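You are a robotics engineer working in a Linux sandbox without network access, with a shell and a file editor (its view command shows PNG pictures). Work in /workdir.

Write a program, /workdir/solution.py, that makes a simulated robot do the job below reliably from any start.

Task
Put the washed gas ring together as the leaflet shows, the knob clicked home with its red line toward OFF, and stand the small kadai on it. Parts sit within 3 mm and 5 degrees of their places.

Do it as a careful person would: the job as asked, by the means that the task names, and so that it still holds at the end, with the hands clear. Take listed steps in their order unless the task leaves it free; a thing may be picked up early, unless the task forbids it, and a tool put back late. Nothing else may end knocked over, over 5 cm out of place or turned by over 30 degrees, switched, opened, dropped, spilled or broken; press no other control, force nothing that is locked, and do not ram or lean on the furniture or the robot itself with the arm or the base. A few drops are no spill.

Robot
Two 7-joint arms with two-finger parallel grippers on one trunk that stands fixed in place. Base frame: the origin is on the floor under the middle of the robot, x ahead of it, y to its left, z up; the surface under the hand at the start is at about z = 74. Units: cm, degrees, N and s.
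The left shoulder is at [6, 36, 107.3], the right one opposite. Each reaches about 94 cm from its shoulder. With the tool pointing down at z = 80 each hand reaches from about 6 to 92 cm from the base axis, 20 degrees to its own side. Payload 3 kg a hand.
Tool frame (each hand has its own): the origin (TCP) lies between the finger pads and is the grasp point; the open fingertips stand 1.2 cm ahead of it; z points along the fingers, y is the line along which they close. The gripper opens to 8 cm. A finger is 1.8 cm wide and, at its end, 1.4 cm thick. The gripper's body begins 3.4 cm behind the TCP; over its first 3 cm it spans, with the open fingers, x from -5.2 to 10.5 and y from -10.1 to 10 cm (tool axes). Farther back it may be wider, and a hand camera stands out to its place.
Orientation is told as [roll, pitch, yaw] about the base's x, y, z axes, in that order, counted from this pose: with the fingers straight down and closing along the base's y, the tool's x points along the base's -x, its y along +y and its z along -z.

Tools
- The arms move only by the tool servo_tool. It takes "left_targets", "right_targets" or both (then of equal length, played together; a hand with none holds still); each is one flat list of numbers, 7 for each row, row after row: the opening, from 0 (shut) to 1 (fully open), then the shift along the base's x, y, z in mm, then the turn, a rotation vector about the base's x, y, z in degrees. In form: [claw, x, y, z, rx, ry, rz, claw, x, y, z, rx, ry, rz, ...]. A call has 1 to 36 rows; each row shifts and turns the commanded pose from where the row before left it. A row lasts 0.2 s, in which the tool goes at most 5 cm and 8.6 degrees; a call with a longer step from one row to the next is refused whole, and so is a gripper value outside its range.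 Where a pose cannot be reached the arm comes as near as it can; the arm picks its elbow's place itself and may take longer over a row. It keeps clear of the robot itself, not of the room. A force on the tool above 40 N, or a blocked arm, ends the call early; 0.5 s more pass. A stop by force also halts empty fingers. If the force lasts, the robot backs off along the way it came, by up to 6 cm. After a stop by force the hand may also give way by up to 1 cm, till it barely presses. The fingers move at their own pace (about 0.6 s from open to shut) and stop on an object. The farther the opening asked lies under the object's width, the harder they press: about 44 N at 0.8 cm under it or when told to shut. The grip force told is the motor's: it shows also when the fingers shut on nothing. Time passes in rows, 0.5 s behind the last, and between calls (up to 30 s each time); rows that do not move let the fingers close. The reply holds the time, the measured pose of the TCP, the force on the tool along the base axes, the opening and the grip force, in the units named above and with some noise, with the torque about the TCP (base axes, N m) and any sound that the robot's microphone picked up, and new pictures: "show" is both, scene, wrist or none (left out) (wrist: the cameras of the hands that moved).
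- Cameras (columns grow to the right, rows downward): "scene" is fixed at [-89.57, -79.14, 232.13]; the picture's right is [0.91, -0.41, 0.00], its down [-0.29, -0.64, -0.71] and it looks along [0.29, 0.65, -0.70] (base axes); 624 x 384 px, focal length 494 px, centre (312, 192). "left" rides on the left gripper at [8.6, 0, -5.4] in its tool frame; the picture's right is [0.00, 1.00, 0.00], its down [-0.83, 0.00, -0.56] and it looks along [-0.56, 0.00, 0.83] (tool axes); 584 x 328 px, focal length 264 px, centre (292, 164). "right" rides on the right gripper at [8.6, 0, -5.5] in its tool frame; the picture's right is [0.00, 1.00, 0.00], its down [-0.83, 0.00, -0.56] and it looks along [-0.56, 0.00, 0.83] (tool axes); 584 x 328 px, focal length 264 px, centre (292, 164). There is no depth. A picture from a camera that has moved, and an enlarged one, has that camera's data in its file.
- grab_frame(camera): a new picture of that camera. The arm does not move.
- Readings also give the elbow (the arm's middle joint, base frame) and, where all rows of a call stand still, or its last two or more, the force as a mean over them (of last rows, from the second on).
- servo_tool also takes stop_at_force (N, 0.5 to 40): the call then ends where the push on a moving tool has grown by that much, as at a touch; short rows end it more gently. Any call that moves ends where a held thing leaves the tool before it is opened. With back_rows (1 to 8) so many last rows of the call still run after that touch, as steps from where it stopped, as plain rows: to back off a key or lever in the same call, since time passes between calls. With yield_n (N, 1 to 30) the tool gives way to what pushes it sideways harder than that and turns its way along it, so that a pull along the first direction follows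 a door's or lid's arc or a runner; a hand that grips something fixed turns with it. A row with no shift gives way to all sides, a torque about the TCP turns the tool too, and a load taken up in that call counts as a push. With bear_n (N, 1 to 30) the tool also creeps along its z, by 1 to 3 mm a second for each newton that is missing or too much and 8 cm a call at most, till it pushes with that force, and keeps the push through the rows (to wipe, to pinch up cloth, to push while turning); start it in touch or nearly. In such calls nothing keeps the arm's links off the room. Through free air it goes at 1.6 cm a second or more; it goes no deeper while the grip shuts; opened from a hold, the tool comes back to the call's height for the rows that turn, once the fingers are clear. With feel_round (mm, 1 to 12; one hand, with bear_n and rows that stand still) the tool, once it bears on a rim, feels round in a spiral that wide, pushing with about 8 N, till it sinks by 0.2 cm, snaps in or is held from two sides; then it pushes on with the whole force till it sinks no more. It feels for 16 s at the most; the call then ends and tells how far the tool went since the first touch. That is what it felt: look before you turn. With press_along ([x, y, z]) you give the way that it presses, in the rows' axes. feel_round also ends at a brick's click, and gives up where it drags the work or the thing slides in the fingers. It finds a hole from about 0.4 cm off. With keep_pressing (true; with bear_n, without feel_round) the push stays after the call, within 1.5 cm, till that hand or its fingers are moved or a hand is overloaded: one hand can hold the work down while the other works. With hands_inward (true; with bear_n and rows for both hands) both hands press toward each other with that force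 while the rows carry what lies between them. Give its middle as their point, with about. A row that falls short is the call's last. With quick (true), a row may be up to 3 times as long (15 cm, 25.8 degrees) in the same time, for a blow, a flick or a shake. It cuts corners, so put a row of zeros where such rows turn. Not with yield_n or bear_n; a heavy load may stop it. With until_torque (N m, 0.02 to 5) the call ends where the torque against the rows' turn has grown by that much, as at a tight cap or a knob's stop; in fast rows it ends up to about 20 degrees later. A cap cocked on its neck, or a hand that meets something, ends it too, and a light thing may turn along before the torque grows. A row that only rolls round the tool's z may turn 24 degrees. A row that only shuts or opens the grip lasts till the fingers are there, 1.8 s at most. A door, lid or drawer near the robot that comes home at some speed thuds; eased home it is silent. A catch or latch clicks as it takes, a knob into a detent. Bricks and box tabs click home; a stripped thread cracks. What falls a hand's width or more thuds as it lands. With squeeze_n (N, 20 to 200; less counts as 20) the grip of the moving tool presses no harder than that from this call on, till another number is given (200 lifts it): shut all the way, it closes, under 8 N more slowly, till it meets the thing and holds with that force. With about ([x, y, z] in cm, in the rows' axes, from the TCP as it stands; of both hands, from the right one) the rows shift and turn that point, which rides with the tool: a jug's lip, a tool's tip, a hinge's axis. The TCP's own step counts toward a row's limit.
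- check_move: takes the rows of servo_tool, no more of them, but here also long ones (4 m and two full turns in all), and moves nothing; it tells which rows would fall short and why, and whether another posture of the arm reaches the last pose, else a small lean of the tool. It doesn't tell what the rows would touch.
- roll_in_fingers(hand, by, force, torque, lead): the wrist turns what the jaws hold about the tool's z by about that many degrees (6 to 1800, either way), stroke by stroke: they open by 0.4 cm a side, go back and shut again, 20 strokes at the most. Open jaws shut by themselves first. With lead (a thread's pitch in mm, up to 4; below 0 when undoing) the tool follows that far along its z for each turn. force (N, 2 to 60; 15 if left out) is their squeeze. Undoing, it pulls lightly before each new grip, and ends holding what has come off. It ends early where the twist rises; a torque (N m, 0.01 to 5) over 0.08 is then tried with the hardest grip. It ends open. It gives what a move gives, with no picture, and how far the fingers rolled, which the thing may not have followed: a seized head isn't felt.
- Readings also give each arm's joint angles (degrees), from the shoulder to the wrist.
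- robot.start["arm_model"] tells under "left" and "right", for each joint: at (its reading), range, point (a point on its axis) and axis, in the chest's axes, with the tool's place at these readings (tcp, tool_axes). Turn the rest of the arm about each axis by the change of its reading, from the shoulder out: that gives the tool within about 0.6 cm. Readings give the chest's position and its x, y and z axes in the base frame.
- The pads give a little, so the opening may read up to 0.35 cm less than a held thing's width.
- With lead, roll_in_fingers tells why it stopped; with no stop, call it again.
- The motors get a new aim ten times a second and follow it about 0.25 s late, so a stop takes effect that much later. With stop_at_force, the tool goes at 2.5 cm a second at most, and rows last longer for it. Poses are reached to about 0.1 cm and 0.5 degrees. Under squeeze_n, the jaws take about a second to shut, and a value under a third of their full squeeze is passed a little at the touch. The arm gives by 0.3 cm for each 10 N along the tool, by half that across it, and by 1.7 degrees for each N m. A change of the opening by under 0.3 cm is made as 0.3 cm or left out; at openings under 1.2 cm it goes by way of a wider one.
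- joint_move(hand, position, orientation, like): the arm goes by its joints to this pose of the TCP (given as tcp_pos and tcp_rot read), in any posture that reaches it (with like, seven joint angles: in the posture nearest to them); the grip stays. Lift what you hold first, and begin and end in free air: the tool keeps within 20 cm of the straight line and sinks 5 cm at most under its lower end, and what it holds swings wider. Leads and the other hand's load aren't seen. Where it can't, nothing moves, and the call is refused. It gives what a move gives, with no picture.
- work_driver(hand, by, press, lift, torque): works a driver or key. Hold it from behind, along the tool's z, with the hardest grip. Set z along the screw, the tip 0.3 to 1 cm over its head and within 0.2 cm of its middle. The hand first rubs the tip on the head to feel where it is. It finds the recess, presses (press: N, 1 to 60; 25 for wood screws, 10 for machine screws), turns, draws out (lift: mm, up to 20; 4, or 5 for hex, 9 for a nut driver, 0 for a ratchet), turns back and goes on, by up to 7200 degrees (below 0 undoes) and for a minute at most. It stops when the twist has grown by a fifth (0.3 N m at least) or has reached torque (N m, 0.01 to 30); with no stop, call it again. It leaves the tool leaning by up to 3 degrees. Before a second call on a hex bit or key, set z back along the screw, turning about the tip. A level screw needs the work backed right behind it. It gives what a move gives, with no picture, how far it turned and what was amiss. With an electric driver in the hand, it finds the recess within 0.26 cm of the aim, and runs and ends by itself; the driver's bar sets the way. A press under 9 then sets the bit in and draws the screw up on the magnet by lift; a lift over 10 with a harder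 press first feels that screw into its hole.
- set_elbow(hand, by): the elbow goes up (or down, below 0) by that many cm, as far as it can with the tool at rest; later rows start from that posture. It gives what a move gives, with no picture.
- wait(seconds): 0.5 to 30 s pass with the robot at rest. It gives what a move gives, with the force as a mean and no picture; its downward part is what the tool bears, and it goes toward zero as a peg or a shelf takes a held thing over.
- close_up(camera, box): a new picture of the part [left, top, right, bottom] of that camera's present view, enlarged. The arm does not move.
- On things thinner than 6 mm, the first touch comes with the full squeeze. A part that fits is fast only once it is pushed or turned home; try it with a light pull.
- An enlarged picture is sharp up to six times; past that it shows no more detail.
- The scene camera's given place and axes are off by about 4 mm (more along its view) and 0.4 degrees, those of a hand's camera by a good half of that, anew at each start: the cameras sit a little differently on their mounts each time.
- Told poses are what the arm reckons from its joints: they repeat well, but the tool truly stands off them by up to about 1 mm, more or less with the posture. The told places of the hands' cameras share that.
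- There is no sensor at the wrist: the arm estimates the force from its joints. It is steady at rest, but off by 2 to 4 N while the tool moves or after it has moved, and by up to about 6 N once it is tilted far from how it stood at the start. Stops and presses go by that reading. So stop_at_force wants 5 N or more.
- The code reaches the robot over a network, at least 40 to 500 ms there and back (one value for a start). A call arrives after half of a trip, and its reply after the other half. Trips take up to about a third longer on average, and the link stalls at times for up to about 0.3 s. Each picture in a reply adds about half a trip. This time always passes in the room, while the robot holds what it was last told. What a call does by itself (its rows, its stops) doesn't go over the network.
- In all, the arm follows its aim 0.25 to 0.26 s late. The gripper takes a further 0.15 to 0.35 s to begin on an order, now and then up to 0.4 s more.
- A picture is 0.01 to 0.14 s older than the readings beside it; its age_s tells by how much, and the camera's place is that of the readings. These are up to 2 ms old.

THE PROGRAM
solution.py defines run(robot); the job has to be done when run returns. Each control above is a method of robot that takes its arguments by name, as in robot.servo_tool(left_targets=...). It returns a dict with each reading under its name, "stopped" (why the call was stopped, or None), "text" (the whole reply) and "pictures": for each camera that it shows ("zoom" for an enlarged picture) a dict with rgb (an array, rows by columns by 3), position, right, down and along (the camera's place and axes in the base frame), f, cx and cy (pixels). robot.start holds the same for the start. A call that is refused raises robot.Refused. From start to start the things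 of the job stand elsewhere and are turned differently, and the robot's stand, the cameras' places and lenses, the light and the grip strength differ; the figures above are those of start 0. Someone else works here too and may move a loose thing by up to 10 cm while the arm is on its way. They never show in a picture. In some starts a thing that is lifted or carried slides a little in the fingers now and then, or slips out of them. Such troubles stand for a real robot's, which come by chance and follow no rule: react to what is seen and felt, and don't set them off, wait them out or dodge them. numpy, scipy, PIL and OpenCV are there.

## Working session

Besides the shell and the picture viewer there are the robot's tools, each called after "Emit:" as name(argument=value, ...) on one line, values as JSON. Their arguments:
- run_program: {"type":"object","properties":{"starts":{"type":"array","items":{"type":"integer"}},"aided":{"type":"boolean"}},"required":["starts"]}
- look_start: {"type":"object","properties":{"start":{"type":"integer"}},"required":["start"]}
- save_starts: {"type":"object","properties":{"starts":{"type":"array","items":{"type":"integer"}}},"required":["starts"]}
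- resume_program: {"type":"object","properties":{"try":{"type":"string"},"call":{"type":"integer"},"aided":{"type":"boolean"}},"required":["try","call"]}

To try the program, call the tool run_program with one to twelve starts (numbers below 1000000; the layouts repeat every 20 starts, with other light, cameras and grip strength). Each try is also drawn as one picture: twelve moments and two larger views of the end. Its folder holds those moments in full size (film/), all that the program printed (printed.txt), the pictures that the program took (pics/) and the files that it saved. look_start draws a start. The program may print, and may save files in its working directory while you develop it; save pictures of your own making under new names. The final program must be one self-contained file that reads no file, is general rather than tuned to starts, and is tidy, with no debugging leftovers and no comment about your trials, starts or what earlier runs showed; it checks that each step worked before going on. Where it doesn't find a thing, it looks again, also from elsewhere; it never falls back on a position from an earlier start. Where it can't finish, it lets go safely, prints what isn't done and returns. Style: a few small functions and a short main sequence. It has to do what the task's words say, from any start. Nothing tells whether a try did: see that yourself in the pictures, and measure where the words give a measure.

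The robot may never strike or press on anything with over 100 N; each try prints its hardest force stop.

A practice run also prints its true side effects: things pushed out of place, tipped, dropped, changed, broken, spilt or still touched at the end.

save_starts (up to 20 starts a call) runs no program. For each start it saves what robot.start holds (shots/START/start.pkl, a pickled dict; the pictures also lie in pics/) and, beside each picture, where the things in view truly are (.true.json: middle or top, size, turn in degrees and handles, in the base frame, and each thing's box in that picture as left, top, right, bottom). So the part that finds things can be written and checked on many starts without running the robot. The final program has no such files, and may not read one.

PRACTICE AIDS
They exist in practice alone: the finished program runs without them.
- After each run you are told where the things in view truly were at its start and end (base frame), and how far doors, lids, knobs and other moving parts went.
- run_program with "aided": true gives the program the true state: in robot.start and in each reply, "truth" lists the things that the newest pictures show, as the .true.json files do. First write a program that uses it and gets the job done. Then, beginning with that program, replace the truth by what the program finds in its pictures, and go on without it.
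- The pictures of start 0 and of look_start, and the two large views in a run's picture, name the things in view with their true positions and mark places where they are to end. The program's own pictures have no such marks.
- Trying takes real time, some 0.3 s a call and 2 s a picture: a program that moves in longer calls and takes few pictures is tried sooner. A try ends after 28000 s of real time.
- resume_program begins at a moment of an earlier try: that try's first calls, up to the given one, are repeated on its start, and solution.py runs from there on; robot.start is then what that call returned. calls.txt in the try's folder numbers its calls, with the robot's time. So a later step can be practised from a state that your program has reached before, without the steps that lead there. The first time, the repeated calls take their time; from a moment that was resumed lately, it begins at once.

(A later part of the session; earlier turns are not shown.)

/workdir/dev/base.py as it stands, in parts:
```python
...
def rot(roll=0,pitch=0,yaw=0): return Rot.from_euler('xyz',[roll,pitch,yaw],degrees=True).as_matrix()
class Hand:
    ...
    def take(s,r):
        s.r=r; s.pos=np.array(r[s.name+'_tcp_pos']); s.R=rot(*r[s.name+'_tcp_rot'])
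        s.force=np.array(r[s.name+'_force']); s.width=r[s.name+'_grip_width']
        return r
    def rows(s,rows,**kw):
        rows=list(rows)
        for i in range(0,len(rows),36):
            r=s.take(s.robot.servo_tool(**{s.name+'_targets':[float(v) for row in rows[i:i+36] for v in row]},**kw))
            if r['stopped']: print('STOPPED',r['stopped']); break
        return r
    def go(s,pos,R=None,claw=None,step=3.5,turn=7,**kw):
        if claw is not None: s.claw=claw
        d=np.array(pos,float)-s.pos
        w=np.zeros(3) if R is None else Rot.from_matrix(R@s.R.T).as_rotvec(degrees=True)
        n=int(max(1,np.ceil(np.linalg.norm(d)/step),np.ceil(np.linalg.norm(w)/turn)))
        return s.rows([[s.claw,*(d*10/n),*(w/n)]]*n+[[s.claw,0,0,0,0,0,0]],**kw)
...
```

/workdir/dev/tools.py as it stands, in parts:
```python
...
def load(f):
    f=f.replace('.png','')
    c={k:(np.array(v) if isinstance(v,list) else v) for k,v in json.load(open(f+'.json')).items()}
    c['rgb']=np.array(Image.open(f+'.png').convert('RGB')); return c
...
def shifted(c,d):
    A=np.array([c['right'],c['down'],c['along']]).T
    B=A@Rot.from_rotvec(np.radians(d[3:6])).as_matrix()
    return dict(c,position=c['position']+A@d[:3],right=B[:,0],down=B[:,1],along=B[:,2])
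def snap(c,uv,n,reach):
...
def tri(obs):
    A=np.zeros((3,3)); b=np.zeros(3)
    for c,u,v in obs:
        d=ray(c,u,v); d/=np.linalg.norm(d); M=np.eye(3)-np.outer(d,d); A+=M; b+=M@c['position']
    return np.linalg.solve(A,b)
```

Emit:
run_program(starts=[3,8,4,17], aided=true)

```text
start 3: the program ran to its end; ended at 116 s after 137 calls; force stops 0; side effects: none; picture: runs/005_start3/film.png
truly, at the start (base frame, cm): single gas ring middle [53.4, 12.6, 78.2], turned -100.0 degrees; round drip tray middle [41.9, 51.2, 75.0], turned -88.0 degrees; grey burner base middle [44.9, -7.7, 75.5], turned -17.0 degrees; brass flame ring middle [38.8, -16.2, 75.0], turned 180.0 degrees; black burner top middle [46.1, -21.6, 75.1], turned -94.0 degrees; four prong pot rest middle [60.2, 51.1, 77.4], turned -95.0 degrees; small aluminium kadai middle [59.8, -19.5, 77.5], turned -94.0 degrees; black gas ring knob middle [46.8, -28.3, 75.6], turned -90.0 degrees; gas ring leaflet middle [82.7, 13.0, 87.3], turned -90.0 degrees; teal drying tray middle [51.8, -18.9, 74.6], turned -94.0 degrees; blue drying tray middle [51.3, 46.2, 74.6], turned -88.0 degrees
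truly, at the end (base frame, cm): single gas ring middle [53.4, 12.6, 78.2], turned -100.0 degrees; round drip tray middle [41.9, 51.2, 75.0], turned -88.0 degrees; grey burner base middle [44.9, -7.7, 75.5], turned -17.0 degrees; brass flame ring middle [38.8, -16.2, 75.0], turned 180.0 degrees; black burner top middle [46.1, -21.6, 75.1], turned -94.0 degrees; four prong pot rest middle [60.2, 51.1, 77.4], turned -95.0 degrees; small aluminium kadai middle [59.8, -19.5, 77.5], turned -94.0 degrees; black gas ring knob middle [46.8, -28.3, 75.6], turned -90.0 degrees; blue drying tray middle [51.3, 46.2, 74.6], turned -88.0 degrees; teal drying tray middle [51.8, -18.9, 74.6], turned -94.0 degrees; gas ring leaflet middle [82.7, 13.0, 87.3], turned -90.0 degrees
st', 'centre': [60.2, 51.1, 77.4], 'size': [17.0, 17.0, 6.0], 'yaw': -95.0, 'tilt': 0, 'foot_top_z': [74.4, 80.4]}, {'name': 'small aluminium kadai', 'centre': [59.8, -19.5, 77.5], 'size': [23.7, 17.4, 6.1], 'yaw': -94.0, 'tilt': 0, 'foot_top_z': [74.4, 80.5]}, {'name': 'black gas ring knob', 'centre': [46.8, -28.3, 75.6], 'size': [3.8, 3.8, 2.4], 'yaw': -90.0, 'tilt': 0, 'foot_top_z': [74.4, 76.8]}, {'name': 'gas ring leaflet', 'centre': [82.7, 13.0, 87.3], 'size': [42.0, 19.3, 26.5], 'yaw': -90.0, 'tilt': 0, 'foot_top_z': [74.0, 100.5]}, {'name': 'teal drying tray', 'centre': [51.8, -18.9, 74.6], 'size': [28.0, 36.0, 1.3], 'yaw': -94.0, 'tilt': 0, 'foot_top_z': [74.0, 75.3]}, {'name': 'blue drying tray', 'centre': [51.3, 46.2, 74.6], 'size': [28.0, 36.0, 1.3], 'yaw': -88.0, 'tilt': 0, 'foot_top_z': [74.0, 75.3]}], 'pictures': {}}
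{'stopped': None, 'text': 'every row is in reach', 'every row is in reach': '', 'truth': [{'name': 'single gas ring', 'centre': [53.4, 12.6, 78.2], 'size': [23.6, 26.6, 8.4], 'yaw': -100.0, 'tilt': 0, 'foot_top_z': [74.0, 82.4]}, {'name': 'round drip tray', 'centre': [41.9, 51.2, 75.0], 'size': [15.2, 15.2, 1.2], 'yaw': -88.0, 'tilt': 0, 'foot_top_z': [74.4, 75.5]}, {'name': 'grey burner base', 'centre': [44.9, -7.7, 75.5], 'size': [5.4, 5.4, 2.2], 'yaw': -17.0, 'tilt': 0, 'foot_top_z': [74.4, 76.6]}, {'name': 'brass flame ring', 'centre': [38.8, -16.2, 75.0], 'size': [5.8, 5.8, 1.3], 'yaw': 180.0, 'tilt': 0, 'foot_top_z': [74.4, 75.7]}, {'name': 'black burner top', 'centre': [46.1, -21.6, 75.1], 'size': [5.9, 5.9, 1.4], 'yaw': -94.0, 'tilt': 0, 'foot_top_z': [74.4, 75.8]}, {'name': 'four prong pot rest', 'centre': [60.2, 51.1, 77.4], 'size': [17.0, 17.0, 6.0], 'yaw': -95.0, 'tilt': 0, 'foot_top_z': [74.4, 80.4]}, {'name': 'small aluminium kadai', 'centre': [59.8, -19.5, 77.5], 'size': [23.7, 17.4, 6.1], 'yaw': -94.0, 'tilt': 0, 'foot_top_z': [74.4, 80.5]}, {'name': 'black gas ring knob', 'centre': [46.8, -28.3, 75.6], 'size': [3.8, 3.8, 2.4], 'yaw': -90.0, 'tilt': 0, 'foot_top_z': [74.4, 76.8]}, {'name': 'gas ring leaflet', 'centre': [82.7, 13.0, 87.3], 'size': [42.0, 19.3, 26.5], 'yaw': -90.0, 'tilt': 0, 'foot_top_z': [74.0, 100.5]}, {'name': 'teal drying tray', 'centre': [51.8, -18.9, 74.6], 'size': [28.0, 36.0, 1.3], 'yaw': -94.0, 'tilt': 0, 'foot_top_z': [74.0, 75.3]}, {'name': 'blue drying tray', 'centre': [51.3, 46.2, 74.6], 'size': [28.0, 36.0, 1.3], 'yaw': -88.0, 'tilt': 0, 'foot_top_z': [74.0, 75.3]}], 'pictures': {}}

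start 8: the program ran to its end; ended at 143 s after 137 calls; force stops 0; side effects: none; picture: runs/005_start8/film.png
truly, at the start (base frame, cm): single gas ring middle [50.8, 14.0, 78.2], turned -83.0 degrees; round drip tray middle [35.9, 49.4, 75.0], turned -88.0 degrees; grey burner base middle [41.9, -7.2, 75.5], turned -87.0 degrees; brass flame ring middle [34.5, -12.2, 75.0], turned -97.0 degrees; black burner top middle [42.5, -19.2, 75.1], turned -87.0 degrees; four prong pot rest middle [53.1, 41.3, 77.4], turned -88.0 degrees; small aluminium kadai middle [55.8, -15.4, 77.5], turned -87.0 degrees; black gas ring knob middle [32.2, -34.3, 75.2], turned -89.0 degrees; gas ring leaflet middle [78.0, 13.0, 87.3], turned -90.0 degrees; teal drying tray middle [47.8, -15.8, 74.6], turned -87.0 degrees; blue drying tray middle [45.3, 44.6, 74.6], turned -88.0 degrees; yellow napkin middle [66.1, -45.9, 74.6], its own corners [[58.7, -45.8, 74.1], [48.4, -55.4, 74.2], [67.1, -39.7, 74.2], [85.5, -39.3, 74.9]], 54% lying open
truly, at the end (base frame, cm): single gas ring middle [50.8, 14.0, 78.2], turned -83.0 degrees; round drip tray middle [35.9, 49.4, 75.0], turned -88.0 degrees; grey burner base middle [41.9, -7.2, 75.5], turned -87.0 degrees; brass flame ring middle [34.5, -12.2, 75.0], turned -97.0 degrees; black burner top middle [42.5, -19.2, 75.1], turned -87.0 degrees; four prong pot rest middle [53.1, 41.3, 77.4], turned -88.0 degrees; small aluminium kadai middle [55.8, -15.4, 77.5], turned -87.0 degrees; black gas ring knob middle [32.2, -34.3, 75.2], turned -89.0 degrees; teal drying tray middle [47.8, -15.8, 74.6], turned -87.0 degrees; blue drying tray middle [45.3, 44.6, 74.6], turned -88.0 degrees; gas ring leaflet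 middle [78.0, 13.0, 87.3], turned -90.0 degrees
tre': [47.8, -15.8, 74.6], 'size': [28.0, 36.0, 1.3], 'yaw': -87.0, 'tilt': 0, 'foot_top_z': [74.0, 75.3]}, {'name': 'blue drying tray', 'centre': [45.3, 44.6, 74.6], 'size': [28.0, 36.0, 1.3], 'yaw': -88.0, 'tilt': 0, 'foot_top_z': [74.0, 75.3]}, {'name': 'yellow napkin', 'centre': [66.1, -45.9, 74.6], 'corners': [[54.4, -40.2, 74.5], [48.4, -55.4, 74.2], [82.0, -47.5, 74.9], [85.5, -39.3, 74.9]], 'top_z': 76.7, 'own_corners': [[58.7, -45.8, 74.1], [48.4, -55.4, 74.2], [67.1, -39.7, 74.2], [85.5, -39.3, 74.9]], 'lies_open': 0.54}], 'pictures': {}}
{'stopped': None, 'text': 'every row is in reach', 'every row is in reach': '', 'truth': [{'name': 'single gas ring', 'centre': [50.8, 14.0, 78.2], 'size': [23.6, 26.6, 8.4], 'yaw': -83.0, 'tilt': 0, 'foot_top_z': [74.0, 82.4]}, {'name': 'round drip tray', 'centre': [35.9, 49.4, 75.0], 'size': [15.2, 15.2, 1.2], 'yaw': -88.0, 'tilt': 0, 'foot_top_z': [74.4, 75.5]}, {'name': 'grey burner base', 'centre': [41.9, -7.2, 75.5], 'size': [5.4, 5.4, 2.2], 'yaw': -87.0, 'tilt': 0, 'foot_top_z': [74.4, 76.6]}, {'name': 'brass flame ring', 'centre': [34.5, -12.2, 75.0], 'size': [5.8, 5.8, 1.3], 'yaw': -97.0, 'tilt': 0, 'foot_top_z': [74.4, 75.7]}, {'name': 'black burner top', 'centre': [42.5, -19.2, 75.1], 'size': [5.9, 5.9, 1.4], 'yaw': -87.0, 'tilt': 0, 'foot_top_z': [74.4, 75.8]}, {'name': 'four prong pot rest', 'centre': [53.1, 41.3, 77.4], 'size': [17.0, 17.0, 6.0], 'yaw': -88.0, 'tilt': 0, 'foot_top_z': [74.4, 80.4]}, {'name': 'small aluminium kadai', 'centre': [55.8, -15.4, 77.5], 'size': [23.7, 17.4, 6.1], 'yaw': -87.0, 'tilt': 0, 'foot_top_z': [74.4, 80.5]}, {'name': 'black gas ring knob', 'centre': [32.2, -34.3, 75.2], 'size': [3.8, 3.8, 2.4], 'yaw': -89.0, 'tilt': 0, 'foot_top_z':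 [74.0, 76.4]}, {'name': 'gas ring leaflet', 'centre': [78.0, 13.0, 87.3], 'size': [42.0, 19.3, 26.5], 'yaw': -90.0, 'tilt': 0, 'foot_top_z': [74.0, 100.5]}, {'name': 'teal drying tray', 'centre': [47.8, -15.8, 74.6], 'size': [28.0, 36.0, 1.3], 'yaw': -87.0, 'tilt': 0, 'foot_top_z': [74.0, 75.3]}, {'name': 'blue drying tray', 'centre': [45.3, 44.6, 74.6], 'size': [28.0, 36.0, 1.3], 'yaw': -88.0, 'tilt': 0, 'foot_top_z': [74.0, 75.3]}, {'name': 'yellow napkin', 'centre': [66.1, -45.9, 74.6], 'corners': [[54.4, -40.2, 74.5], [48.4, -55.4, 74.2], [82.0, -47.5, 74.9], [85.5, -39.3, 74.9]], 'top_z': 76.7, 'own_corners': [[58.7, -45.8, 74.1], [48.4, -55.4, 74.2], [67.1, -39.7, 74.2], [85.5, -39.3, 74.9]], 'lies_open': 0.54}], 'pictures': {}}

start 4: the program ran to its end; ended at 132 s after 137 calls; force stops 0; side effects: none; picture: runs/005_start4/film.png
truly, at the start (base frame, cm): single gas ring middle [46.1, 12.5, 78.2], turned -82.0 degrees; grey burner base middle [42.1, -12.9, 75.5], turned 88.0 degrees; brass flame ring middle [34.4, -8.6, 75.0], turned -83.0 degrees; black burner top middle [41.5, -20.2, 75.1], turned -90.0 degrees; four prong pot rest middle [55.1, 39.3, 77.4], turned -92.0 degrees; small aluminium kadai middle [55.0, -17.0, 77.5], turned -90.0 degrees; black gas ring knob middle [33.1, -34.5, 75.2], turned 98.0 degrees; yellow napkin middle [66.1, -45.9, 74.6], its own corners [[58.7, -45.8, 74.1], [48.4, -55.4, 74.2], [67.1, -39.7, 74.2], [85.5, -39.3, 74.9]], 54% lying open; gas ring leaflet middle [78.3, 11.8, 87.3], turned -89.0 degrees; teal drying tray middle [47.0, -17.0, 74.6], turned -90.0 degrees
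truly, at the end (base frame, cm): single gas ring middle [46.1, 12.5, 78.2], turned -82.0 degrees; grey burner base middle [42.1, -12.9, 75.5], turned 88.0 degrees; brass flame ring middle [34.4, -8.6, 75.0], turned -83.0 degrees; black burner top middle [41.5, -20.2, 75.1], turned -90.0 degrees; four prong pot rest middle [55.1, 39.3, 77.4], turned -92.0 degrees; small aluminium kadai middle [55.0, -17.0, 77.5], turned -90.0 degrees; black gas ring knob middle [33.1, -34.5, 75.2], turned 98.0 degrees; teal drying tray middle [47.0, -17.0, 74.6], turned -90.0 degrees; blue drying tray middle [47.6, 43.2, 74.6], turned -92.0 degrees; gas ring leaflet middle [78.3, 11.8, 87.3], turned -89.0 degrees
': [55.0, -17.0, 77.5], 'size': [23.7, 17.4, 6.1], 'yaw': -90.0, 'tilt': 0, 'foot_top_z': [74.4, 80.5]}, {'name': 'black gas ring knob', 'centre': [33.1, -34.5, 75.2], 'size': [3.8, 3.8, 2.4], 'yaw': 98.0, 'tilt': 0, 'foot_top_z': [74.0, 76.4]}, {'name': 'yellow napkin', 'centre': [66.1, -45.9, 74.6], 'corners': [[54.4, -40.2, 74.5], [48.4, -55.4, 74.2], [82.0, -47.5, 74.9], [85.5, -39.3, 74.9]], 'top_z': 76.7, 'own_corners': [[58.7, -45.8, 74.1], [48.4, -55.4, 74.2], [67.1, -39.7, 74.2], [85.5, -39.3, 74.9]], 'lies_open': 0.54}, {'name': 'gas ring leaflet', 'centre': [78.3, 11.8, 87.3], 'size': [42.0, 19.3, 26.5], 'yaw': -89.0, 'tilt': 0, 'foot_top_z': [74.0, 100.5]}, {'name': 'teal drying tray', 'centre': [47.0, -17.0, 74.6], 'size': [28.0, 36.0, 1.3], 'yaw': -90.0, 'tilt': 0, 'foot_top_z': [74.0, 75.3]}], 'pictures': {}}
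{'stopped': None, 'text': 'every row is in reach', 'every row is in reach': '', 'truth': [{'name': 'single gas ring', 'centre': [46.1, 12.5, 78.2], 'size': [23.6, 26.6, 8.4], 'yaw': -82.0, 'tilt': 0, 'foot_top_z': [74.0, 82.4]}, {'name': 'grey burner base', 'centre': [42.1, -12.9, 75.5], 'size': [5.4, 5.4, 2.2], 'yaw': 88.0, 'tilt': 0, 'foot_top_z': [74.4, 76.6]}, {'name': 'brass flame ring', 'centre': [34.4, -8.6, 75.0], 'size': [5.8, 5.8, 1.3], 'yaw': -83.0, 'tilt': 0, 'foot_top_z': [74.4, 75.7]}, {'name': 'black burner top', 'centre': [41.5, -20.2, 75.1], 'size': [5.9, 5.9, 1.4], 'yaw': -90.0, 'tilt': 0, 'foot_top_z': [74.4, 75.8]}, {'name': 'four prong pot rest', 'centre': [55.1, 39.3, 77.4], 'size': [17.0, 17.0, 6.0], 'yaw': -92.0, 'tilt': 0, 'foot_top_z': [74.4, 80.4]}, {'name': 'small aluminium kadai', 'centre': [55.0, -17.0, 77.5], 'size': [23.7, 17.4, 6.1], 'yaw': -90.0, 'tilt': 0, 'foot_top_z': [74.4, 80.5]}, {'name': 'black gas ring knob', 'centre': [33.1, -34.5, 75.2], 'size': [3.8, 3.8, 2.4], 'yaw': 98.0, 'tilt': 0, 'foot_top_z': [74.0, 76.4]}, {'name': 'yellow napkin', 'centre': [66.1, -45.9, 74.6], 'corners': [[54.4, -40.2, 74.5], [48.4, -55.4, 74.2], [82.0, -47.5, 74.9], [85.5, -39.3, 74.9]], 'top_z': 76.7, 'own_corners': [[58.7, -45.8, 74.1], [48.4, -55.4, 74.2], [67.1, -39.7, 74.2], [85.5, -39.3, 74.9]], 'lies_open': 0.54}, {'name': 'gas ring leaflet', 'centre': [78.3, 11.8, 87.3], 'size': [42.0, 19.3, 26.5], 'yaw': -89.0, 'tilt': 0, 'foot_top_z': [74.0, 100.5]}, {'name': 'teal drying tray', 'centre': [47.0, -17.0, 74.6], 'size': [28.0, 36.0, 1.3], 'yaw': -90.0, 'tilt': 0, 'foot_top_z': [74.0, 75.3]}], 'pictures': {}}

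start 17: the program ran to its end; ended at 123 s after 138 calls; force stops 0; side effects: none; picture: runs/005_start17/film.png
truly, at the start (base frame, cm): single gas ring middle [47.0, 12.0, 78.2], turned -84.0 degrees; grey burner base middle [41.2, -8.5, 75.5], turned -89.0 degrees; black burner top middle [34.2, -15.4, 75.1], turned 4.0 degrees; four prong pot rest middle [54.0, 39.1, 77.4], turned -86.0 degrees; small aluminium kadai middle [54.8, -17.0, 77.5], turned -89.0 degrees; black gas ring knob middle [44.1, -33.0, 75.2], turned -38.0 degrees; teal drying tray middle [46.8, -17.1, 74.6], turned -89.0 degrees; yellow napkin middle [66.1, -45.9, 74.6], its own corners [[58.7, -45.8, 74.1], [48.4, -55.4, 74.2], [67.1, -39.7, 74.2], [85.5, -39.3, 74.9]], 54% lying open; gas ring leaflet middle [78.3, 14.7, 87.3], turned -86.0 degrees; blue drying tray middle [46.2, 42.2, 74.6], turned -86.0 degrees
truly, at the end (base frame, cm): single gas ring middle [47.0, 12.0, 78.2], turned -84.0 degrees; round drip tray middle [36.7, 46.8, 75.0], turned -86.0 degrees; grey burner base middle [41.2, -8.5, 75.5], turned -89.0 degrees; brass flame ring middle [33.5, -6.7, 75.0], turned 80.0 degrees; black burner top middle [34.2, -15.4, 75.1], turned 4.0 degrees; four prong pot rest middle [54.0, 39.1, 77.4], turned -86.0 degrees; small aluminium kadai middle [54.8, -17.0, 77.5], turned -89.0 degrees; black gas ring knob middle [44.1, -33.0, 75.2], turned -38.0 degrees; teal drying tray middle [46.8, -17.1, 74.6], turned -89.0 degrees; blue drying tray middle [46.2, 42.2, 74.6], turned -86.0 degrees; gas ring leaflet middle [78.3, 14.7, 87.3], turned -86.0 degrees
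re': [44.1, -33.0, 75.2], 'size': [3.8, 3.8, 2.4], 'yaw': -38.0, 'tilt': 0, 'foot_top_z': [74.0, 76.4]}, {'name': 'teal drying tray', 'centre': [46.8, -17.1, 74.6], 'size': [28.0, 36.0, 1.3], 'yaw': -89.0, 'tilt': 0, 'foot_top_z': [74.0, 75.3]}, {'name': 'yellow napkin', 'centre': [66.1, -45.9, 74.6], 'corners': [[54.4, -40.2, 74.5], [48.4, -55.4, 74.2], [82.0, -47.5, 74.9], [85.5, -39.3, 74.9]], 'top_z': 76.7, 'own_corners': [[58.7, -45.8, 74.1], [48.4, -55.4, 74.2], [67.1, -39.7, 74.2], [85.5, -39.3, 74.9]], 'lies_open': 0.54}, {'name': 'gas ring leaflet', 'centre': [78.3, 14.7, 87.3], 'size': [42.0, 19.3, 26.5], 'yaw': -86.0, 'tilt': 0, 'foot_top_z': [74.0, 100.5]}, {'name': 'blue drying tray', 'centre': [46.2, 42.2, 74.6], 'size': [28.0, 36.0, 1.3], 'yaw': -86.0, 'tilt': 0, 'foot_top_z': [74.0, 75.3]}], 'pictures': {}}
{'stopped': None, 'text': 'every row is in reach', 'every row is in reach': '', 'truth': [{'name': 'single gas ring', 'centre': [47.0, 12.0, 78.2], 'size': [23.6, 26.6, 8.4], 'yaw': -84.0, 'tilt': 0, 'foot_top_z': [74.0, 82.4]}, {'name': 'grey burner base', 'centre': [41.2, -8.5, 75.5], 'size': [5.4, 5.4, 2.2], 'yaw': -89.0, 'tilt': 0, 'foot_top_z': [74.4, 76.6]}, {'name': 'black burner top', 'centre': [34.2, -15.4, 75.1], 'size': [5.9, 5.9, 1.4], 'yaw': 4.0, 'tilt': 0, 'foot_top_z': [74.4, 75.8]}, {'name': 'four prong pot rest', 'centre': [54.0, 39.1, 77.4], 'size': [17.0, 17.0, 6.0], 'yaw': -86.0, 'tilt': 0, 'foot_top_z': [74.4, 80.4]}, {'name': 'small aluminium kadai', 'centre': [54.8, -17.0, 77.5], 'size': [23.7, 17.4, 6.1], 'yaw': -89.0, 'tilt': 0, 'foot_top_z': [74.4, 80.5]}, {'name': 'black gas ring knob', 'centre': [44.1, -33.0, 75.2], 'size': [3.8, 3.8, 2.4], 'yaw': -38.0, 'tilt': 0, 'foot_top_z': [74.0, 76.4]}, {'name': 'teal drying tray', 'centre':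 [46.8, -17.1, 74.6], 'size': [28.0, 36.0, 1.3], 'yaw': -89.0, 'tilt': 0, 'foot_top_z': [74.0, 75.3]}, {'name': 'yellow napkin', 'centre': [66.1, -45.9, 74.6], 'corners': [[54.4, -40.2, 74.5], [48.4, -55.4, 74.2], [82.0, -47.5, 74.9], [85.5, -39.3, 74.9]], 'top_z': 76.7, 'own_corners': [[58.7, -45.8, 74.1], [48.4, -55.4, 74.2], [67.1, -39.7, 74.2], [85.5, -39.3, 74.9]], 'lies_open': 0.54}, {'name': 'gas ring leaflet', 'centre': [78.3, 14.7, 87.3], 'size': [42.0, 19.3, 26.5], 'yaw': -86.0, 'tilt': 0, 'foot_top_z': [74.0, 100.5]}, {'name': 'blue drying tray', 'centre': [46.2, 42.2, 74.6], 'size': [28.0, 36.0, 1.3], 'yaw': -86.0, 'tilt': 0, 'foot_top_z': [74.0, 75.3]}], 'pictures': {}}
```

```bash
cd /workdir; cut -c1-900 runs/005_start3/printed.txt | head -1; ls runs/005_start3; cat > dev/cal.py <<'EOF'
import sys; sys.path.insert(0,'dev')
from tools import *
import pickle
R0=np.diag([-1.,1.,-1.])
def dot(c):
    im=c['rgb'].astype(np.float32); r=(im[...,0]-np.maximum(im[...,1],im[...,2]))/(im[...,0]+10)
    m=(r>.45).astype(np.uint8); n,l,st,ce=cv2.connectedComponentsWithStats(m)
    if n<2: return None
    k=1+st[1:,4].argmax()
    if st[k,4]<500 or st[k,0]==0 or st[k,1]==0 or st[k,0]+st[k,2]>=584 or st[k,1]+st[k,3]>=328: return None
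    cont=max(cv2.findContours((l==k).astype(np.uint8),0,1)[0],key=len)[:,0]+.5
    e=cv2.fitEllipse(cont.astype(np.float32)); n=cont-e[0]; n/=np.linalg.norm(n,axis=1)[:,None]
    q,ok=snap(c,cont,n,3); return q[ok]
res_all={}
for s in (3,8,4,17):
    st,log=pickle.load(open(f'runs/005_start{s}/log.pkl','rb'))
    for h in ('left','right'):
        V=[(e[2],dot(e[2])) for e in log if e[0]==h and e[1]=='dot']; V=[v for v in V if v[1] is not None]
        P0=tri([(c,*q.mean(0)) for c,q in V])
        def fit(x):
            out=[]
            for c,q in V:
                cc=shifted(c,x[:6]); d=cc['along']+np.outer(q[:,0]-c['cx'],c['right']*0+cc['right'])/c['f']+np.outer(q[:,1]-c['cy'],cc['down'])/c['f']
                W=cc['position']+d*((x[8]-cc['position'][2])/d[:,2])[:,None]
                A=np.c_[2*W[:,:2],np.ones(len(W))]; sol=np.linalg.lstsq(A,(W[:,:2]**2).sum(1),rcond=None)[0]
                out.append([*(sol[:2]-x[6:8]),np.sqrt(sol[2]+sol[:2]@sol[:2])])
            return np.array(out)
        def res(x):
            o=fit(x); return np.r_[o[:,:2].ravel()/.03,(o[:,2]-o[:,2].mean())/.003,x[:3]/.3,x[3:6]/.25]
        x=least_squares(res,np.r_[np.zeros(6),P0]).x; o=fit(x)
        Y=Rot.from_euler('z',st['yaw']+90,degrees=True).as_matrix()
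        print(s,h,len(V),x[:6].round(2),(Y.T@(x[6:]-[*st['centre'][:2],0])).round(2),'rms',o[:,:2].std().round(3),'r',o[:,2].mean().round(4),o[:,2].std().round(4),'raw',fit(np.r_[np.zeros(6),P0])[:,:2].std().round(3))
        res_all[s,h]=x
pickle.dump(res_all,open('dev/cal.pkl','wb'))
EOF
python3 dev/cal.py; python3 - <<'EOF'
import pickle,numpy as np
from PIL import Image
st,log=pickle.load(open('/workdir/runs/005_start3/log.pkl','rb'))
F=[e[2]['rgb'] for e in log if e[1]=='finger']
Image.fromarray(np.vstack([np.hstack(F[:2]),np.hstack(F[2:4]),np.hstack(F[4:6])])).save('/workdir/pics/a.png')
print([(e[5],{k:v for k,v in e[2].items() if k in('f','cx','cy')}) for e in log if e[1]=='finger'])
EOF
```

```text
{'stopped': None, 'text': 'left hand would fall short: row 2, 3, 4, 5 (row 2: the arm is stretched; short by 6.6 cm and 0.0 degrees; another posture of the arm reaches the last pose)', 'left hand would fall short': 'row 2, 3, 4, 5 (row 2: the arm is stretched; short by 6.6 cm and 0.0 degrees; another posture of the arm reaches the last pose)', 'truth': [{'name': 'single gas ring', 'centre': [53.4, 12.6, 78.2], 'size': [23.6, 26.6, 8.4], 'yaw': -100.0, 'tilt': 0, 'foot_top_z': [74.0, 82.4]}, {'name': 'round drip tray', 'centre': [41.9, 51.2, 75.0], 'size': [15.2, 15.2, 1.2], 'yaw': -88.0, 'tilt': 0, 'foot_top_z': [74.4, 75.5]}, {'name': 'grey burner base', 'centre': [44.9, -7.7, 75.5], 'size': [5.4, 5.4, 2.2], 'yaw': -17.0, 'tilt': 0, 'foot_top_z': [74.4, 76.6]}, {'name': 'brass flame ring', 'centre': [38.8, -16.2, 75.0], 'size': [5.8, 5.8, 1.3], 'yaw': 180.0, 'tilt': 0, 'foot_top_z': [74
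calls.txt
film
film.png
log.pkl
pics
printed.txt
solution.py
3 left 10 [-0.01 -0.24 -0.2   0.07  0.   -0.  ] [-9.81 -4.33 80.07] rms 0.014 r 0.5557 0.0028 raw 0.076
3 right 10 [-0.29  0.01  0.14 -0.43  0.05 -0.02] [-9.79 -4.22 79.85] rms 0.013 r 0.5614 0.0041 raw 0.177
8 left 10 [-0.16 -0.18 -0.07 -0.12 -0.09  0.07] [-9.85 -4.15 80.05] rms 0.013 r 0.5556 0.0027 raw 0.119
8 right 10 [0.11 0.08 0.27 0.01 0.15 0.07] [-9.93 -4.2  79.93] rms 0.012 r 0.5602 0.0033 raw 0.106
4 left 10 [-0.21 -0.26 -0.42  0.15  0.14  0.02] [-9.79 -4.13 80.07] rms 0.011 r 0.5563 0.0027 raw 0.125
4 right 10 [-0.06 -0.36 -0.14 -0.12  0.31 -0.01] [-9.7  -4.14 79.89] rms 0.013 r 0.5579 0.0032 raw 0.095
17 left 10 [-0.04 -0.12 -0.18  0.01 -0.05  0.03] [-9.74 -4.22 80.1 ] rms 0.01 r 0.5539 0.0027 raw 0.049
17 right 10 [ 0.07 -0.13 -0.17  0.07 -0.04  0.06] [-9.84 -4.21 79.98] rms 0.017 r 0.5565 0.0032 raw 0.061
[(8.01, {'f': 866.7, 'cx': 718.4, 'cy': -209.9}), (8.01, {'f': 866.7, 'cx': -134.4, 'cy': -209.9}), (4.8, {'f': 866.7, 'cx': 583.9, 'cy': -209.9}), (4.8, {'f': 866.7, 'cx': 3.4, 'cy': -209.9}), (8.01, {'f': 866.7, 'cx': 718.4, 'cy': -209.9}), (8.01, {'f': 866.7, 'cx': -134.4, 'cy': -209.9}), (4.8, {'f': 866.7, 'cx': 583.9, 'cy': -209.9}), (4.8, {'f': 866.7, 'cx': 3.4, 'cy': -209.9})]
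```

View /workdir/pics/a.png

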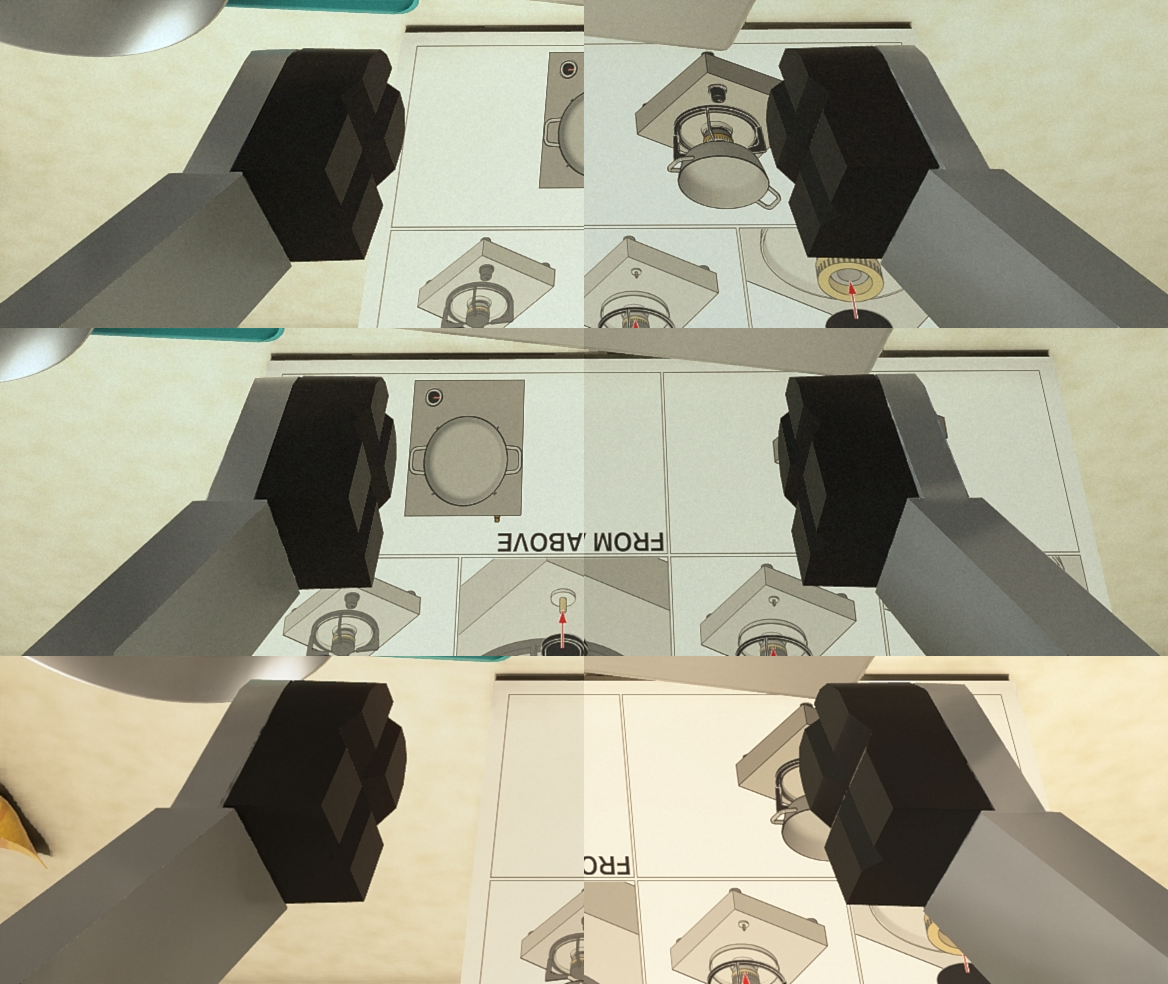

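```bash
cd /workdir; cat > dev/fing.py <<'EOF'
import sys; sys.path.insert(0,'dev')
from tools import *
import pickle
from scipy.sparse import lil_matrix
R0=np.diag([-1.,1.,-1.])
cal=pickle.load(open('dev/cal.pkl','rb'))
def intool(c,pos,R):
    T=R@R0
    return dict(c,position=T.T@(c['position']-pos),**{k:T.T@c[k] for k in('right','down','along')})
D={}
for s in (3,8,4,17):
    st,log=pickle.load(open(f'runs/005_start{s}/log.pkl','rb'))
    for h in ('left','right'):
        F=[e for e in log if e[0]==h and e[1]=='finger']
        D[s,h]=[(intool(e[2],e[3],e[4]),(-1,1)[k%2],(8.0,4.8)[k//2]) for k,e in enumerate(F)]
        if s in(3,8): 
            A=[intool(e[2],e[3],e[4]) for e in log if e[0]==h]
            print(h,np.mean([a['position'] for a in A],0).round(3),np.std([a['position'] for a in A],0).round(3),np.mean([a['along'] for a in A],0).round(4),np.std([a['along'] for a in A],0).round(4),[e[5] for e in F])
c1=shifted(D[3,'left'][0][0],cal[3,'left'][:6]); c2=shifted(D[3,'left'][2][0],cal[3,'left'][:6])
c1['position']=c1['position']+[0,4,0]; c2['position']=c2['position']+[0,2.4,0]
pk=dict(A=(252,52,255,52),B=(182,172,207,172),C=(168,173,193,173),D=(291,266,299,266),E=(363,260,372,259),F=(382,203,381,203),G=(243,172,266,172),H=(231,171,254,171),I=(290,56,293,56),J=(301,48,302,48),K=(380,49,378,49),M=(288,261,297,260))
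P={k:tri([(c1,*v[:2]),(c2,*v[2:])])*[1,-1,1] for k,v in pk.items()}
for k,v in P.items(): print(k,v.round(2))
pickle.dump((D,P),open('dev/fing.pkl','wb'))
EOF
python3 dev/fing.py
```

```text
left [ 8.568 -0.027 -5.495] [0.027 0.019 0.029] [-5.634e-01 -1.000e-04  8.262e-01] [0.0024 0.0008 0.0016] [8.01, 8.01, 4.8, 4.8]
right [ 8.52   0.028 -5.37 ] [0.043 0.041 0.025] [-5.622e-01 -6.000e-04  8.270e-01] [0.0009 0.0008 0.0006] [8.01, 8.01, 4.8, 4.8]
left [ 8.547  0.02  -5.506] [0.024 0.018 0.019] [-0.5619 -0.0009  0.8272] [0.0006 0.0008 0.0004] [8.02, 8.02, 4.79, 4.79]
right [ 8.590e+00  2.000e-03 -5.373e+00] [0.047 0.066 0.02 ] [-5.621e-01 -4.000e-04  8.271e-01] [0.0005 0.0009 0.0004] [8.02, 8.02, 4.79, 4.79]
A [0.66 1.49 1.08]
B [ 0.79  1.45 -0.51]
C [ 0.79  1.59 -0.52]
D [-1.04  0.86 -0.5 ]
E [-0.91  0.02 -0.49]
F [-1.08  0.09  0.26]
G [ 0.69  0.89 -0.45]
H [ 0.7   1.01 -0.44]
I [0.62 1.05 1.06]
J [0.58 0.99 1.21]
K [0.39 0.15 1.35]
M [-0.93  0.86 -0.5 ]
```

```bash
cd /workdir; cat > dev/e3.py <<'EOF'
def run(robot):
    L=Hand(robot,'left'); Rh=Hand(robot,'right'); s=robot.start
    def rel(H,r):
        H.take(r); c=r['pictures'][H.name]; T=H.R@R0
        print(H.name,r['t'],H.pos,r[H.name+'_tcp_rot'],(T.T@(c['position']-H.pos)).round(3),(T.T@c['along']).round(4),(T.T@c['right']).round(4)[0],H.force)
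    for H,ps in ((L,[([45,35,100],(0,0,0)),([40,45,90],(0,20,60)),([55,30,95],(0,0,-60))]),(Rh,[([45,-25,100],(0,0,0)),([55,-5,92],(0,0,50)),([40,-20,85],(0,0,120))])):
        for p,o in ps:
            rel(H,H.go(p,rot(*o),show='wrist'))
            for k in range(3): rel(H,H.rows([[1,0,0,0,0,0,0]]*2,show='wrist'))
            rel(H,H.go(p,rot(*o),show='wrist'))
            rel(H,H.rows([[1,0,0,0,0,0,0]]*2,show='wrist'))
            print()
    r=robot.grab_frame(camera='left'); print(r.keys(),r['text'])
    print(' '*1500)
EOF
cat dev/base.py dev/e3.py > solution.py
```

```text
(no output)
```

Emit:
run_program(starts=[3])

```text
start 3: the program ran to its end; ended at 49 s after 37 calls; force stops 0; side effects: none; picture: runs/006_start3/film.png
truly, at the start (base frame, cm): single gas ring middle [53.4, 12.6, 78.2], turned -100.0 degrees; round drip tray middle [41.9, 51.2, 75.0], turned -88.0 degrees; grey burner base middle [44.9, -7.7, 75.5], turned -17.0 degrees; brass flame ring middle [38.8, -16.2, 75.0], turned 180.0 degrees; black burner top middle [46.1, -21.6, 75.1], turned -94.0 degrees; four prong pot rest middle [60.2, 51.1, 77.4], turned -95.0 degrees; small aluminium kadai middle [59.8, -19.5, 77.5], turned -94.0 degrees; black gas ring knob middle [46.8, -28.3, 75.6], turned -90.0 degrees; gas ring leaflet middle [82.7, 13.0, 87.3], turned -90.0 degrees; teal drying tray middle [51.8, -18.9, 74.6], turned -94.0 degrees; blue drying tray middle [51.3, 46.2, 74.6], turned -88.0 degrees
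truly, at the end (base frame, cm): single gas ring middle [53.4, 12.6, 78.2], turned -100.0 degrees; round drip tray middle [41.9, 51.2, 75.0], turned -88.0 degrees; grey burner base middle [44.9, -7.7, 75.5], turned -17.0 degrees; brass flame ring middle [38.8, -16.2, 75.0], turned 180.0 degrees; black burner top middle [46.1, -21.6, 75.1], turned -94.0 degrees; four prong pot rest middle [60.2, 51.1, 77.4], turned -95.0 degrees; small aluminium kadai middle [59.8, -19.5, 77.5], turned -94.0 degrees; teal drying tray middle [51.8, -18.9, 74.6], turned -94.0 degrees; blue drying tray middle [51.3, 46.2, 74.6], turned -88.0 degrees; gas ring leaflet middle [82.7, 13.0, 87.3], turned -90.0 degrees; yellow napkin middle [71.1, -45.9, 74.6], its own corners [[63.7, -45.8, 74.1], [53.4, -55.4, 74.2], [72.1, -39.7, 74.2], [90.5, -39.3, 74.9]], 54% lying open
00e-04  8.275e-01] 0.0011 [-1.  -0.8 -0.4]
right 40.6 [55.   -4.98 92.02] [-0.1, 0.2, 49.9] [ 8.503  0.037 -5.38 ] [-5.617e-01 -6.000e-04  8.273e-01] 0.0012 [-1.  -0.7 -0.4]

right 43.7 [ 40.04 -20.1   85.01] [-0.3, 0.1, 120.0] [ 8.492 -0.061 -5.355] [-5.615e-01 -1.000e-04  8.275e-01] 0.0001 [ 0.7 -0.1 -0.9]
right 44.8 [ 40.03 -20.09  84.99] [-0.3, 0.1, 119.9] [ 8.497 -0.084 -5.365] [-0.5615  0.0015  0.8275] 0.0012 [ 0.8 -0.1 -0.8]
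right 45.9 [ 40.03 -20.09  84.99] [-0.3, 0.1, 119.9] [ 8.497 -0.084 -5.365] [-0.5615  0.0015  0.8275] 0.0011 [ 0.7 -0.2 -0.9]
right 47.0 [ 40.03 -20.09  84.99] [-0.3, 0.1, 119.9] [ 8.497 -0.084 -5.365] [-0.5615  0.0015  0.8275] 0.0011 [ 0.7 -0.2 -0.9]
right 48.1 [ 40.   -19.92  85.  ] [0.0, -0.3, 120.4] [ 8.518 -0.041 -5.385] [-0.5616  0.0016  0.8275] 0.0011 [ 0.2 -0.6 -1.3]
right 49.2 [ 40.01 -19.93  85.  ] [0.0, -0.3, 120.4] [ 8.513 -0.033 -5.385] [-0.5614  0.0011  0.8276] 0.0008 [ 0.2 -0.6 -1.4]

dict_keys(['stopped', 'text', 'taken', 'pictures']) taken
```

```bash
cd /workdir; cat runs/006_start3/printed.txt | cut -c1-200
```

```text
left 2.2 [ 45.    34.92 100.01] [0.0, 0.0, 0.1] [ 8.56  -0.035 -5.5  ] [-0.5629 -0.002   0.8265] -0.0 [ 2.3 -0.6  2.6]
left 3.2 [ 45.    34.91 100.01] [0.0, 0.0, 0.0] [ 8.55 -0.04 -5.51] [-5.623e-01 -7.000e-04  8.269e-01] 0.0012 [ 2.2 -0.6  2.6]
left 4.3 [ 45.    34.91 100.01] [0.0, 0.0, 0.0] [ 8.55 -0.04 -5.51] [-5.623e-01 -7.000e-04  8.270e-01] 0.0013 [ 2.2 -0.6  2.6]
left 5.4 [ 45.    34.91 100.01] [0.0, 0.0, 0.0] [ 8.55 -0.04 -5.51] [-5.623e-01 -7.000e-04  8.270e-01] 0.0013 [ 2.1 -0.7  2.5]
left 6.5 [ 45.05  34.98 100.  ] [0.0, 0.0, 0.1] [ 8.57e+00 -5.00e-03 -5.49e+00] [-0.5624 -0.0016  0.8269] -0.0005 [ 2.  -0.5  2.6]
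left 7.6 [ 45.05  34.98 100.  ] [0.0, 0.0, 0.1] [ 8.57e+00 -5.00e-03 -5.49e+00] [-0.5625 -0.0016  0.8269] -0.0005 [ 2.1 -0.7  2.4]

left 10.3 [39.93 45.   89.96] [-0.1, 19.9, 60.1] [ 8.597 -0.062 -5.502] [-5.619e-01 -6.000e-04  8.271e-01] 0.0004 [-0.1 -0.9  2. ]
left 11.4 [39.95 44.99 89.98] [-0.1, 19.8, 60.0] [ 8.598 -0.047 -5.503] [-0.5615 -0.0009  0.8275] -0.0 [-0.1 -0.9  1.8]
left 12.5 [39.95 44.99 89.98] [-0.1, 19.8, 60.0] [ 8.598 -0.047 -5.503] [-5.614e-01 -8.000e-04  8.275e-01] -0.0 [-0.1 -0.9  1.9]
left 13.5 [39.95 44.99 89.98] [-0.1, 19.8, 60.0] [ 8.598 -0.047 -5.503] [-5.614e-01 -8.000e-04  8.275e-01] -0.0 [ 0.  -0.8  2. ]
left 14.6 [39.95 44.99 89.98] [-0.1, 19.8, 60.0] [ 8.598 -0.047 -5.503] [-5.614e-01 -8.000e-04  8.275e-01] -0.0 [-0.1 -0.8  1.9]
left 15.7 [39.95 44.99 89.98] [-0.1, 19.8, 60.0] [ 8.598 -0.047 -5.503] [-5.614e-01 -8.000e-04  8.275e-01] -0.0 [ 0.  -0.7  2.1]

left 20.2 [55.13 30.11 95.02] [0.1, 0.4, -60.1] [ 8.534 -0.019 -5.521] [-5.628e-01  5.000e-04  8.267e-01] 0.001 [ 1.2 -0.6  1.1]
left 21.3 [55.14 30.1  95.02] [0.1, 0.4, -60.0] [ 8.53  -0.018 -5.521] [-5.631e-01  6.000e-04  8.265e-01] 0.0008 [ 1.3 -0.8  1. ]
left 22.4 [55.14 30.1  95.03] [0.1, 0.4, -60.0] [ 8.53  -0.018 -5.511] [-5.630e-01  6.000e-04  8.265e-01] 0.0008 [ 1.3 -0.7  1.1]
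left 23.4 [55.14 30.1  95.02] [0.1, 0.4, -60.0] [ 8.53  -0.018 -5.521] [-5.630e-01  6.000e-04  8.265e-01] 0.0009 [ 1.2 -0.8  1.1]
left 24.5 [55.01 29.95 95.03] [0.1, -0.1, -60.0] [ 8.548e+00  8.000e-03 -5.525e+00] [-5.626e-01 -8.000e-04  8.268e-01] -0.0001 [ 1.6 -0.3  1.3]
left 25.6 [55.01 29.95 95.02] [0.1, -0.1, -60.0] [ 8.548e+00  8.000e-03 -5.525e+00] [-5.625e-01 -8.000e-04  8.268e-01] 0.0 [ 1.5 -0.3  1.1]

right 27.3 [ 44.99 -25.03  99.99] [-0.1, 0.0, 0.0] [ 8.57   0.071 -5.35 ] [-5.626e-01 -5.000e-04  8.267e-01] 0.001 [-0.3 -1.5 -0.2]
right 28.4 [ 45.   -25.04 100.01] [-0.1, 0.0, 0.0] [ 8.57   0.071 -5.35 ] [-5.626e-01 -3.000e-04  8.268e-01] 0.001 [-0.4 -1.4 -0.2]
right 29.5 [ 45.   -25.04 100.01] [-0.1, 0.0, 0.0] [ 8.57   0.071 -5.35 ] [-5.626e-01 -3.000e-04  8.268e-01] 0.001 [-0.4 -1.5 -0.2]
right 30.6 [ 45.   -25.04 100.01] [-0.1, 0.0, 0.0] [ 8.57   0.071 -5.35 ] [-5.626e-01 -3.000e-04  8.268e-01] 0.001 [-0.4 -1.5 -0.3]
right 31.7 [ 45.05 -24.95 100.01] [-0.1, 0.0, 0.0] [ 8.55   0.091 -5.38 ] [-5.627e-01 -3.000e-04  8.267e-01] 0.001 [-0.7 -1.6 -0.5]
right 32.8 [ 45.05 -24.96 100.  ] [-0.1, 0.0, 0.0] [ 8.55   0.091 -5.38 ] [-5.626e-01 -3.000e-04  8.268e-01] 0.0009 [-0.7 -1.6 -0.6]

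right 35.2 [54.92 -4.92 92.03] [0.5, -0.1, 50.0] [ 8.53   0.048 -5.355] [-5.614e-01 -2.000e-04  8.275e-01] 0.0009 [-0.7 -0.9  0.3]
right 36.3 [54.92 -4.97 92.02] [0.5, -0.1, 49.9] [ 8.528  0.048 -5.375] [-5.623e-01 -4.000e-04  8.269e-01] 0.0007 [-0.6 -1.   0.2]
right 37.4 [54.92 -4.97 92.01] [0.5, -0.1, 49.9] [ 8.528  0.048 -5.385] [-5.622e-01 -3.000e-04  8.270e-01] 0.0008 [-0.5 -1.   0.2]
right 38.5 [54.92 -4.97 92.01] [0.5, -0.1, 49.9] [ 8.528  0.048 -5.385] [-5.622e-01 -3.000e-04  8.270e-01] 0.0008 [-0.5 -1.   0.2]
right 39.6 [55.   -4.99 92.  ] [-0.1, 0.2, 49.9] [ 8.503  0.037 -5.39 ] [-5.614e-01 -6.000e-04  8.275e-01] 0.0011 [-1.  -0.8 -0.4]
right 40.6 [55.   -4.98 92.02] [-0.1, 0.2, 49.9] [ 8.503  0.037 -5.38 ] [-5.617e-01 -6.000e-04  8.273e-01] 0.0012 [-1.  -0.7 -0.4]

right 43.7 [ 40.04 -20.1   85.01] [-0.3, 0.1, 120.0] [ 8.492 -0.061 -5.355] [-5.615e-01 -1.000e-04  8.275e-01] 0.0001 [ 0.7 -0.1 -0.9]
right 44.8 [ 40.03 -20.09  84.99] [-0.3, 0.1, 119.9] [ 8.497 -0.084 -5.365] [-0.5615  0.0015  0.8275] 0.0012 [ 0.8 -0.1 -0.8]
right 45.9 [ 40.03 -20.09  84.99] [-0.3, 0.1, 119.9] [ 8.497 -0.084 -5.365] [-0.5615  0.0015  0.8275] 0.0011 [ 0.7 -0.2 -0.9]
right 47.0 [ 40.03 -20.09  84.99] [-0.3, 0.1, 119.9] [ 8.497 -0.084 -5.365] [-0.5615  0.0015  0.8275] 0.0011 [ 0.7 -0.2 -0.9]
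right 48.1 [ 40.   -19.92  85.  ] [0.0, -0.3, 120.4] [ 8.518 -0.041 -5.385] [-0.5616  0.0016  0.8275] 0.0011 [ 0.2 -0.6 -1.3]
right 49.2 [ 40.01 -19.93  85.  ] [0.0, -0.3, 120.4] [ 8.513 -0.033 -5.385] [-0.5614  0.0011  0.8276] 0.0008 [ 0.2 -0.6 -1.4]

dict_keys(['stopped', 'text', 'taken', 'pictures']) taken
                                                                                                                                                                                                        
```

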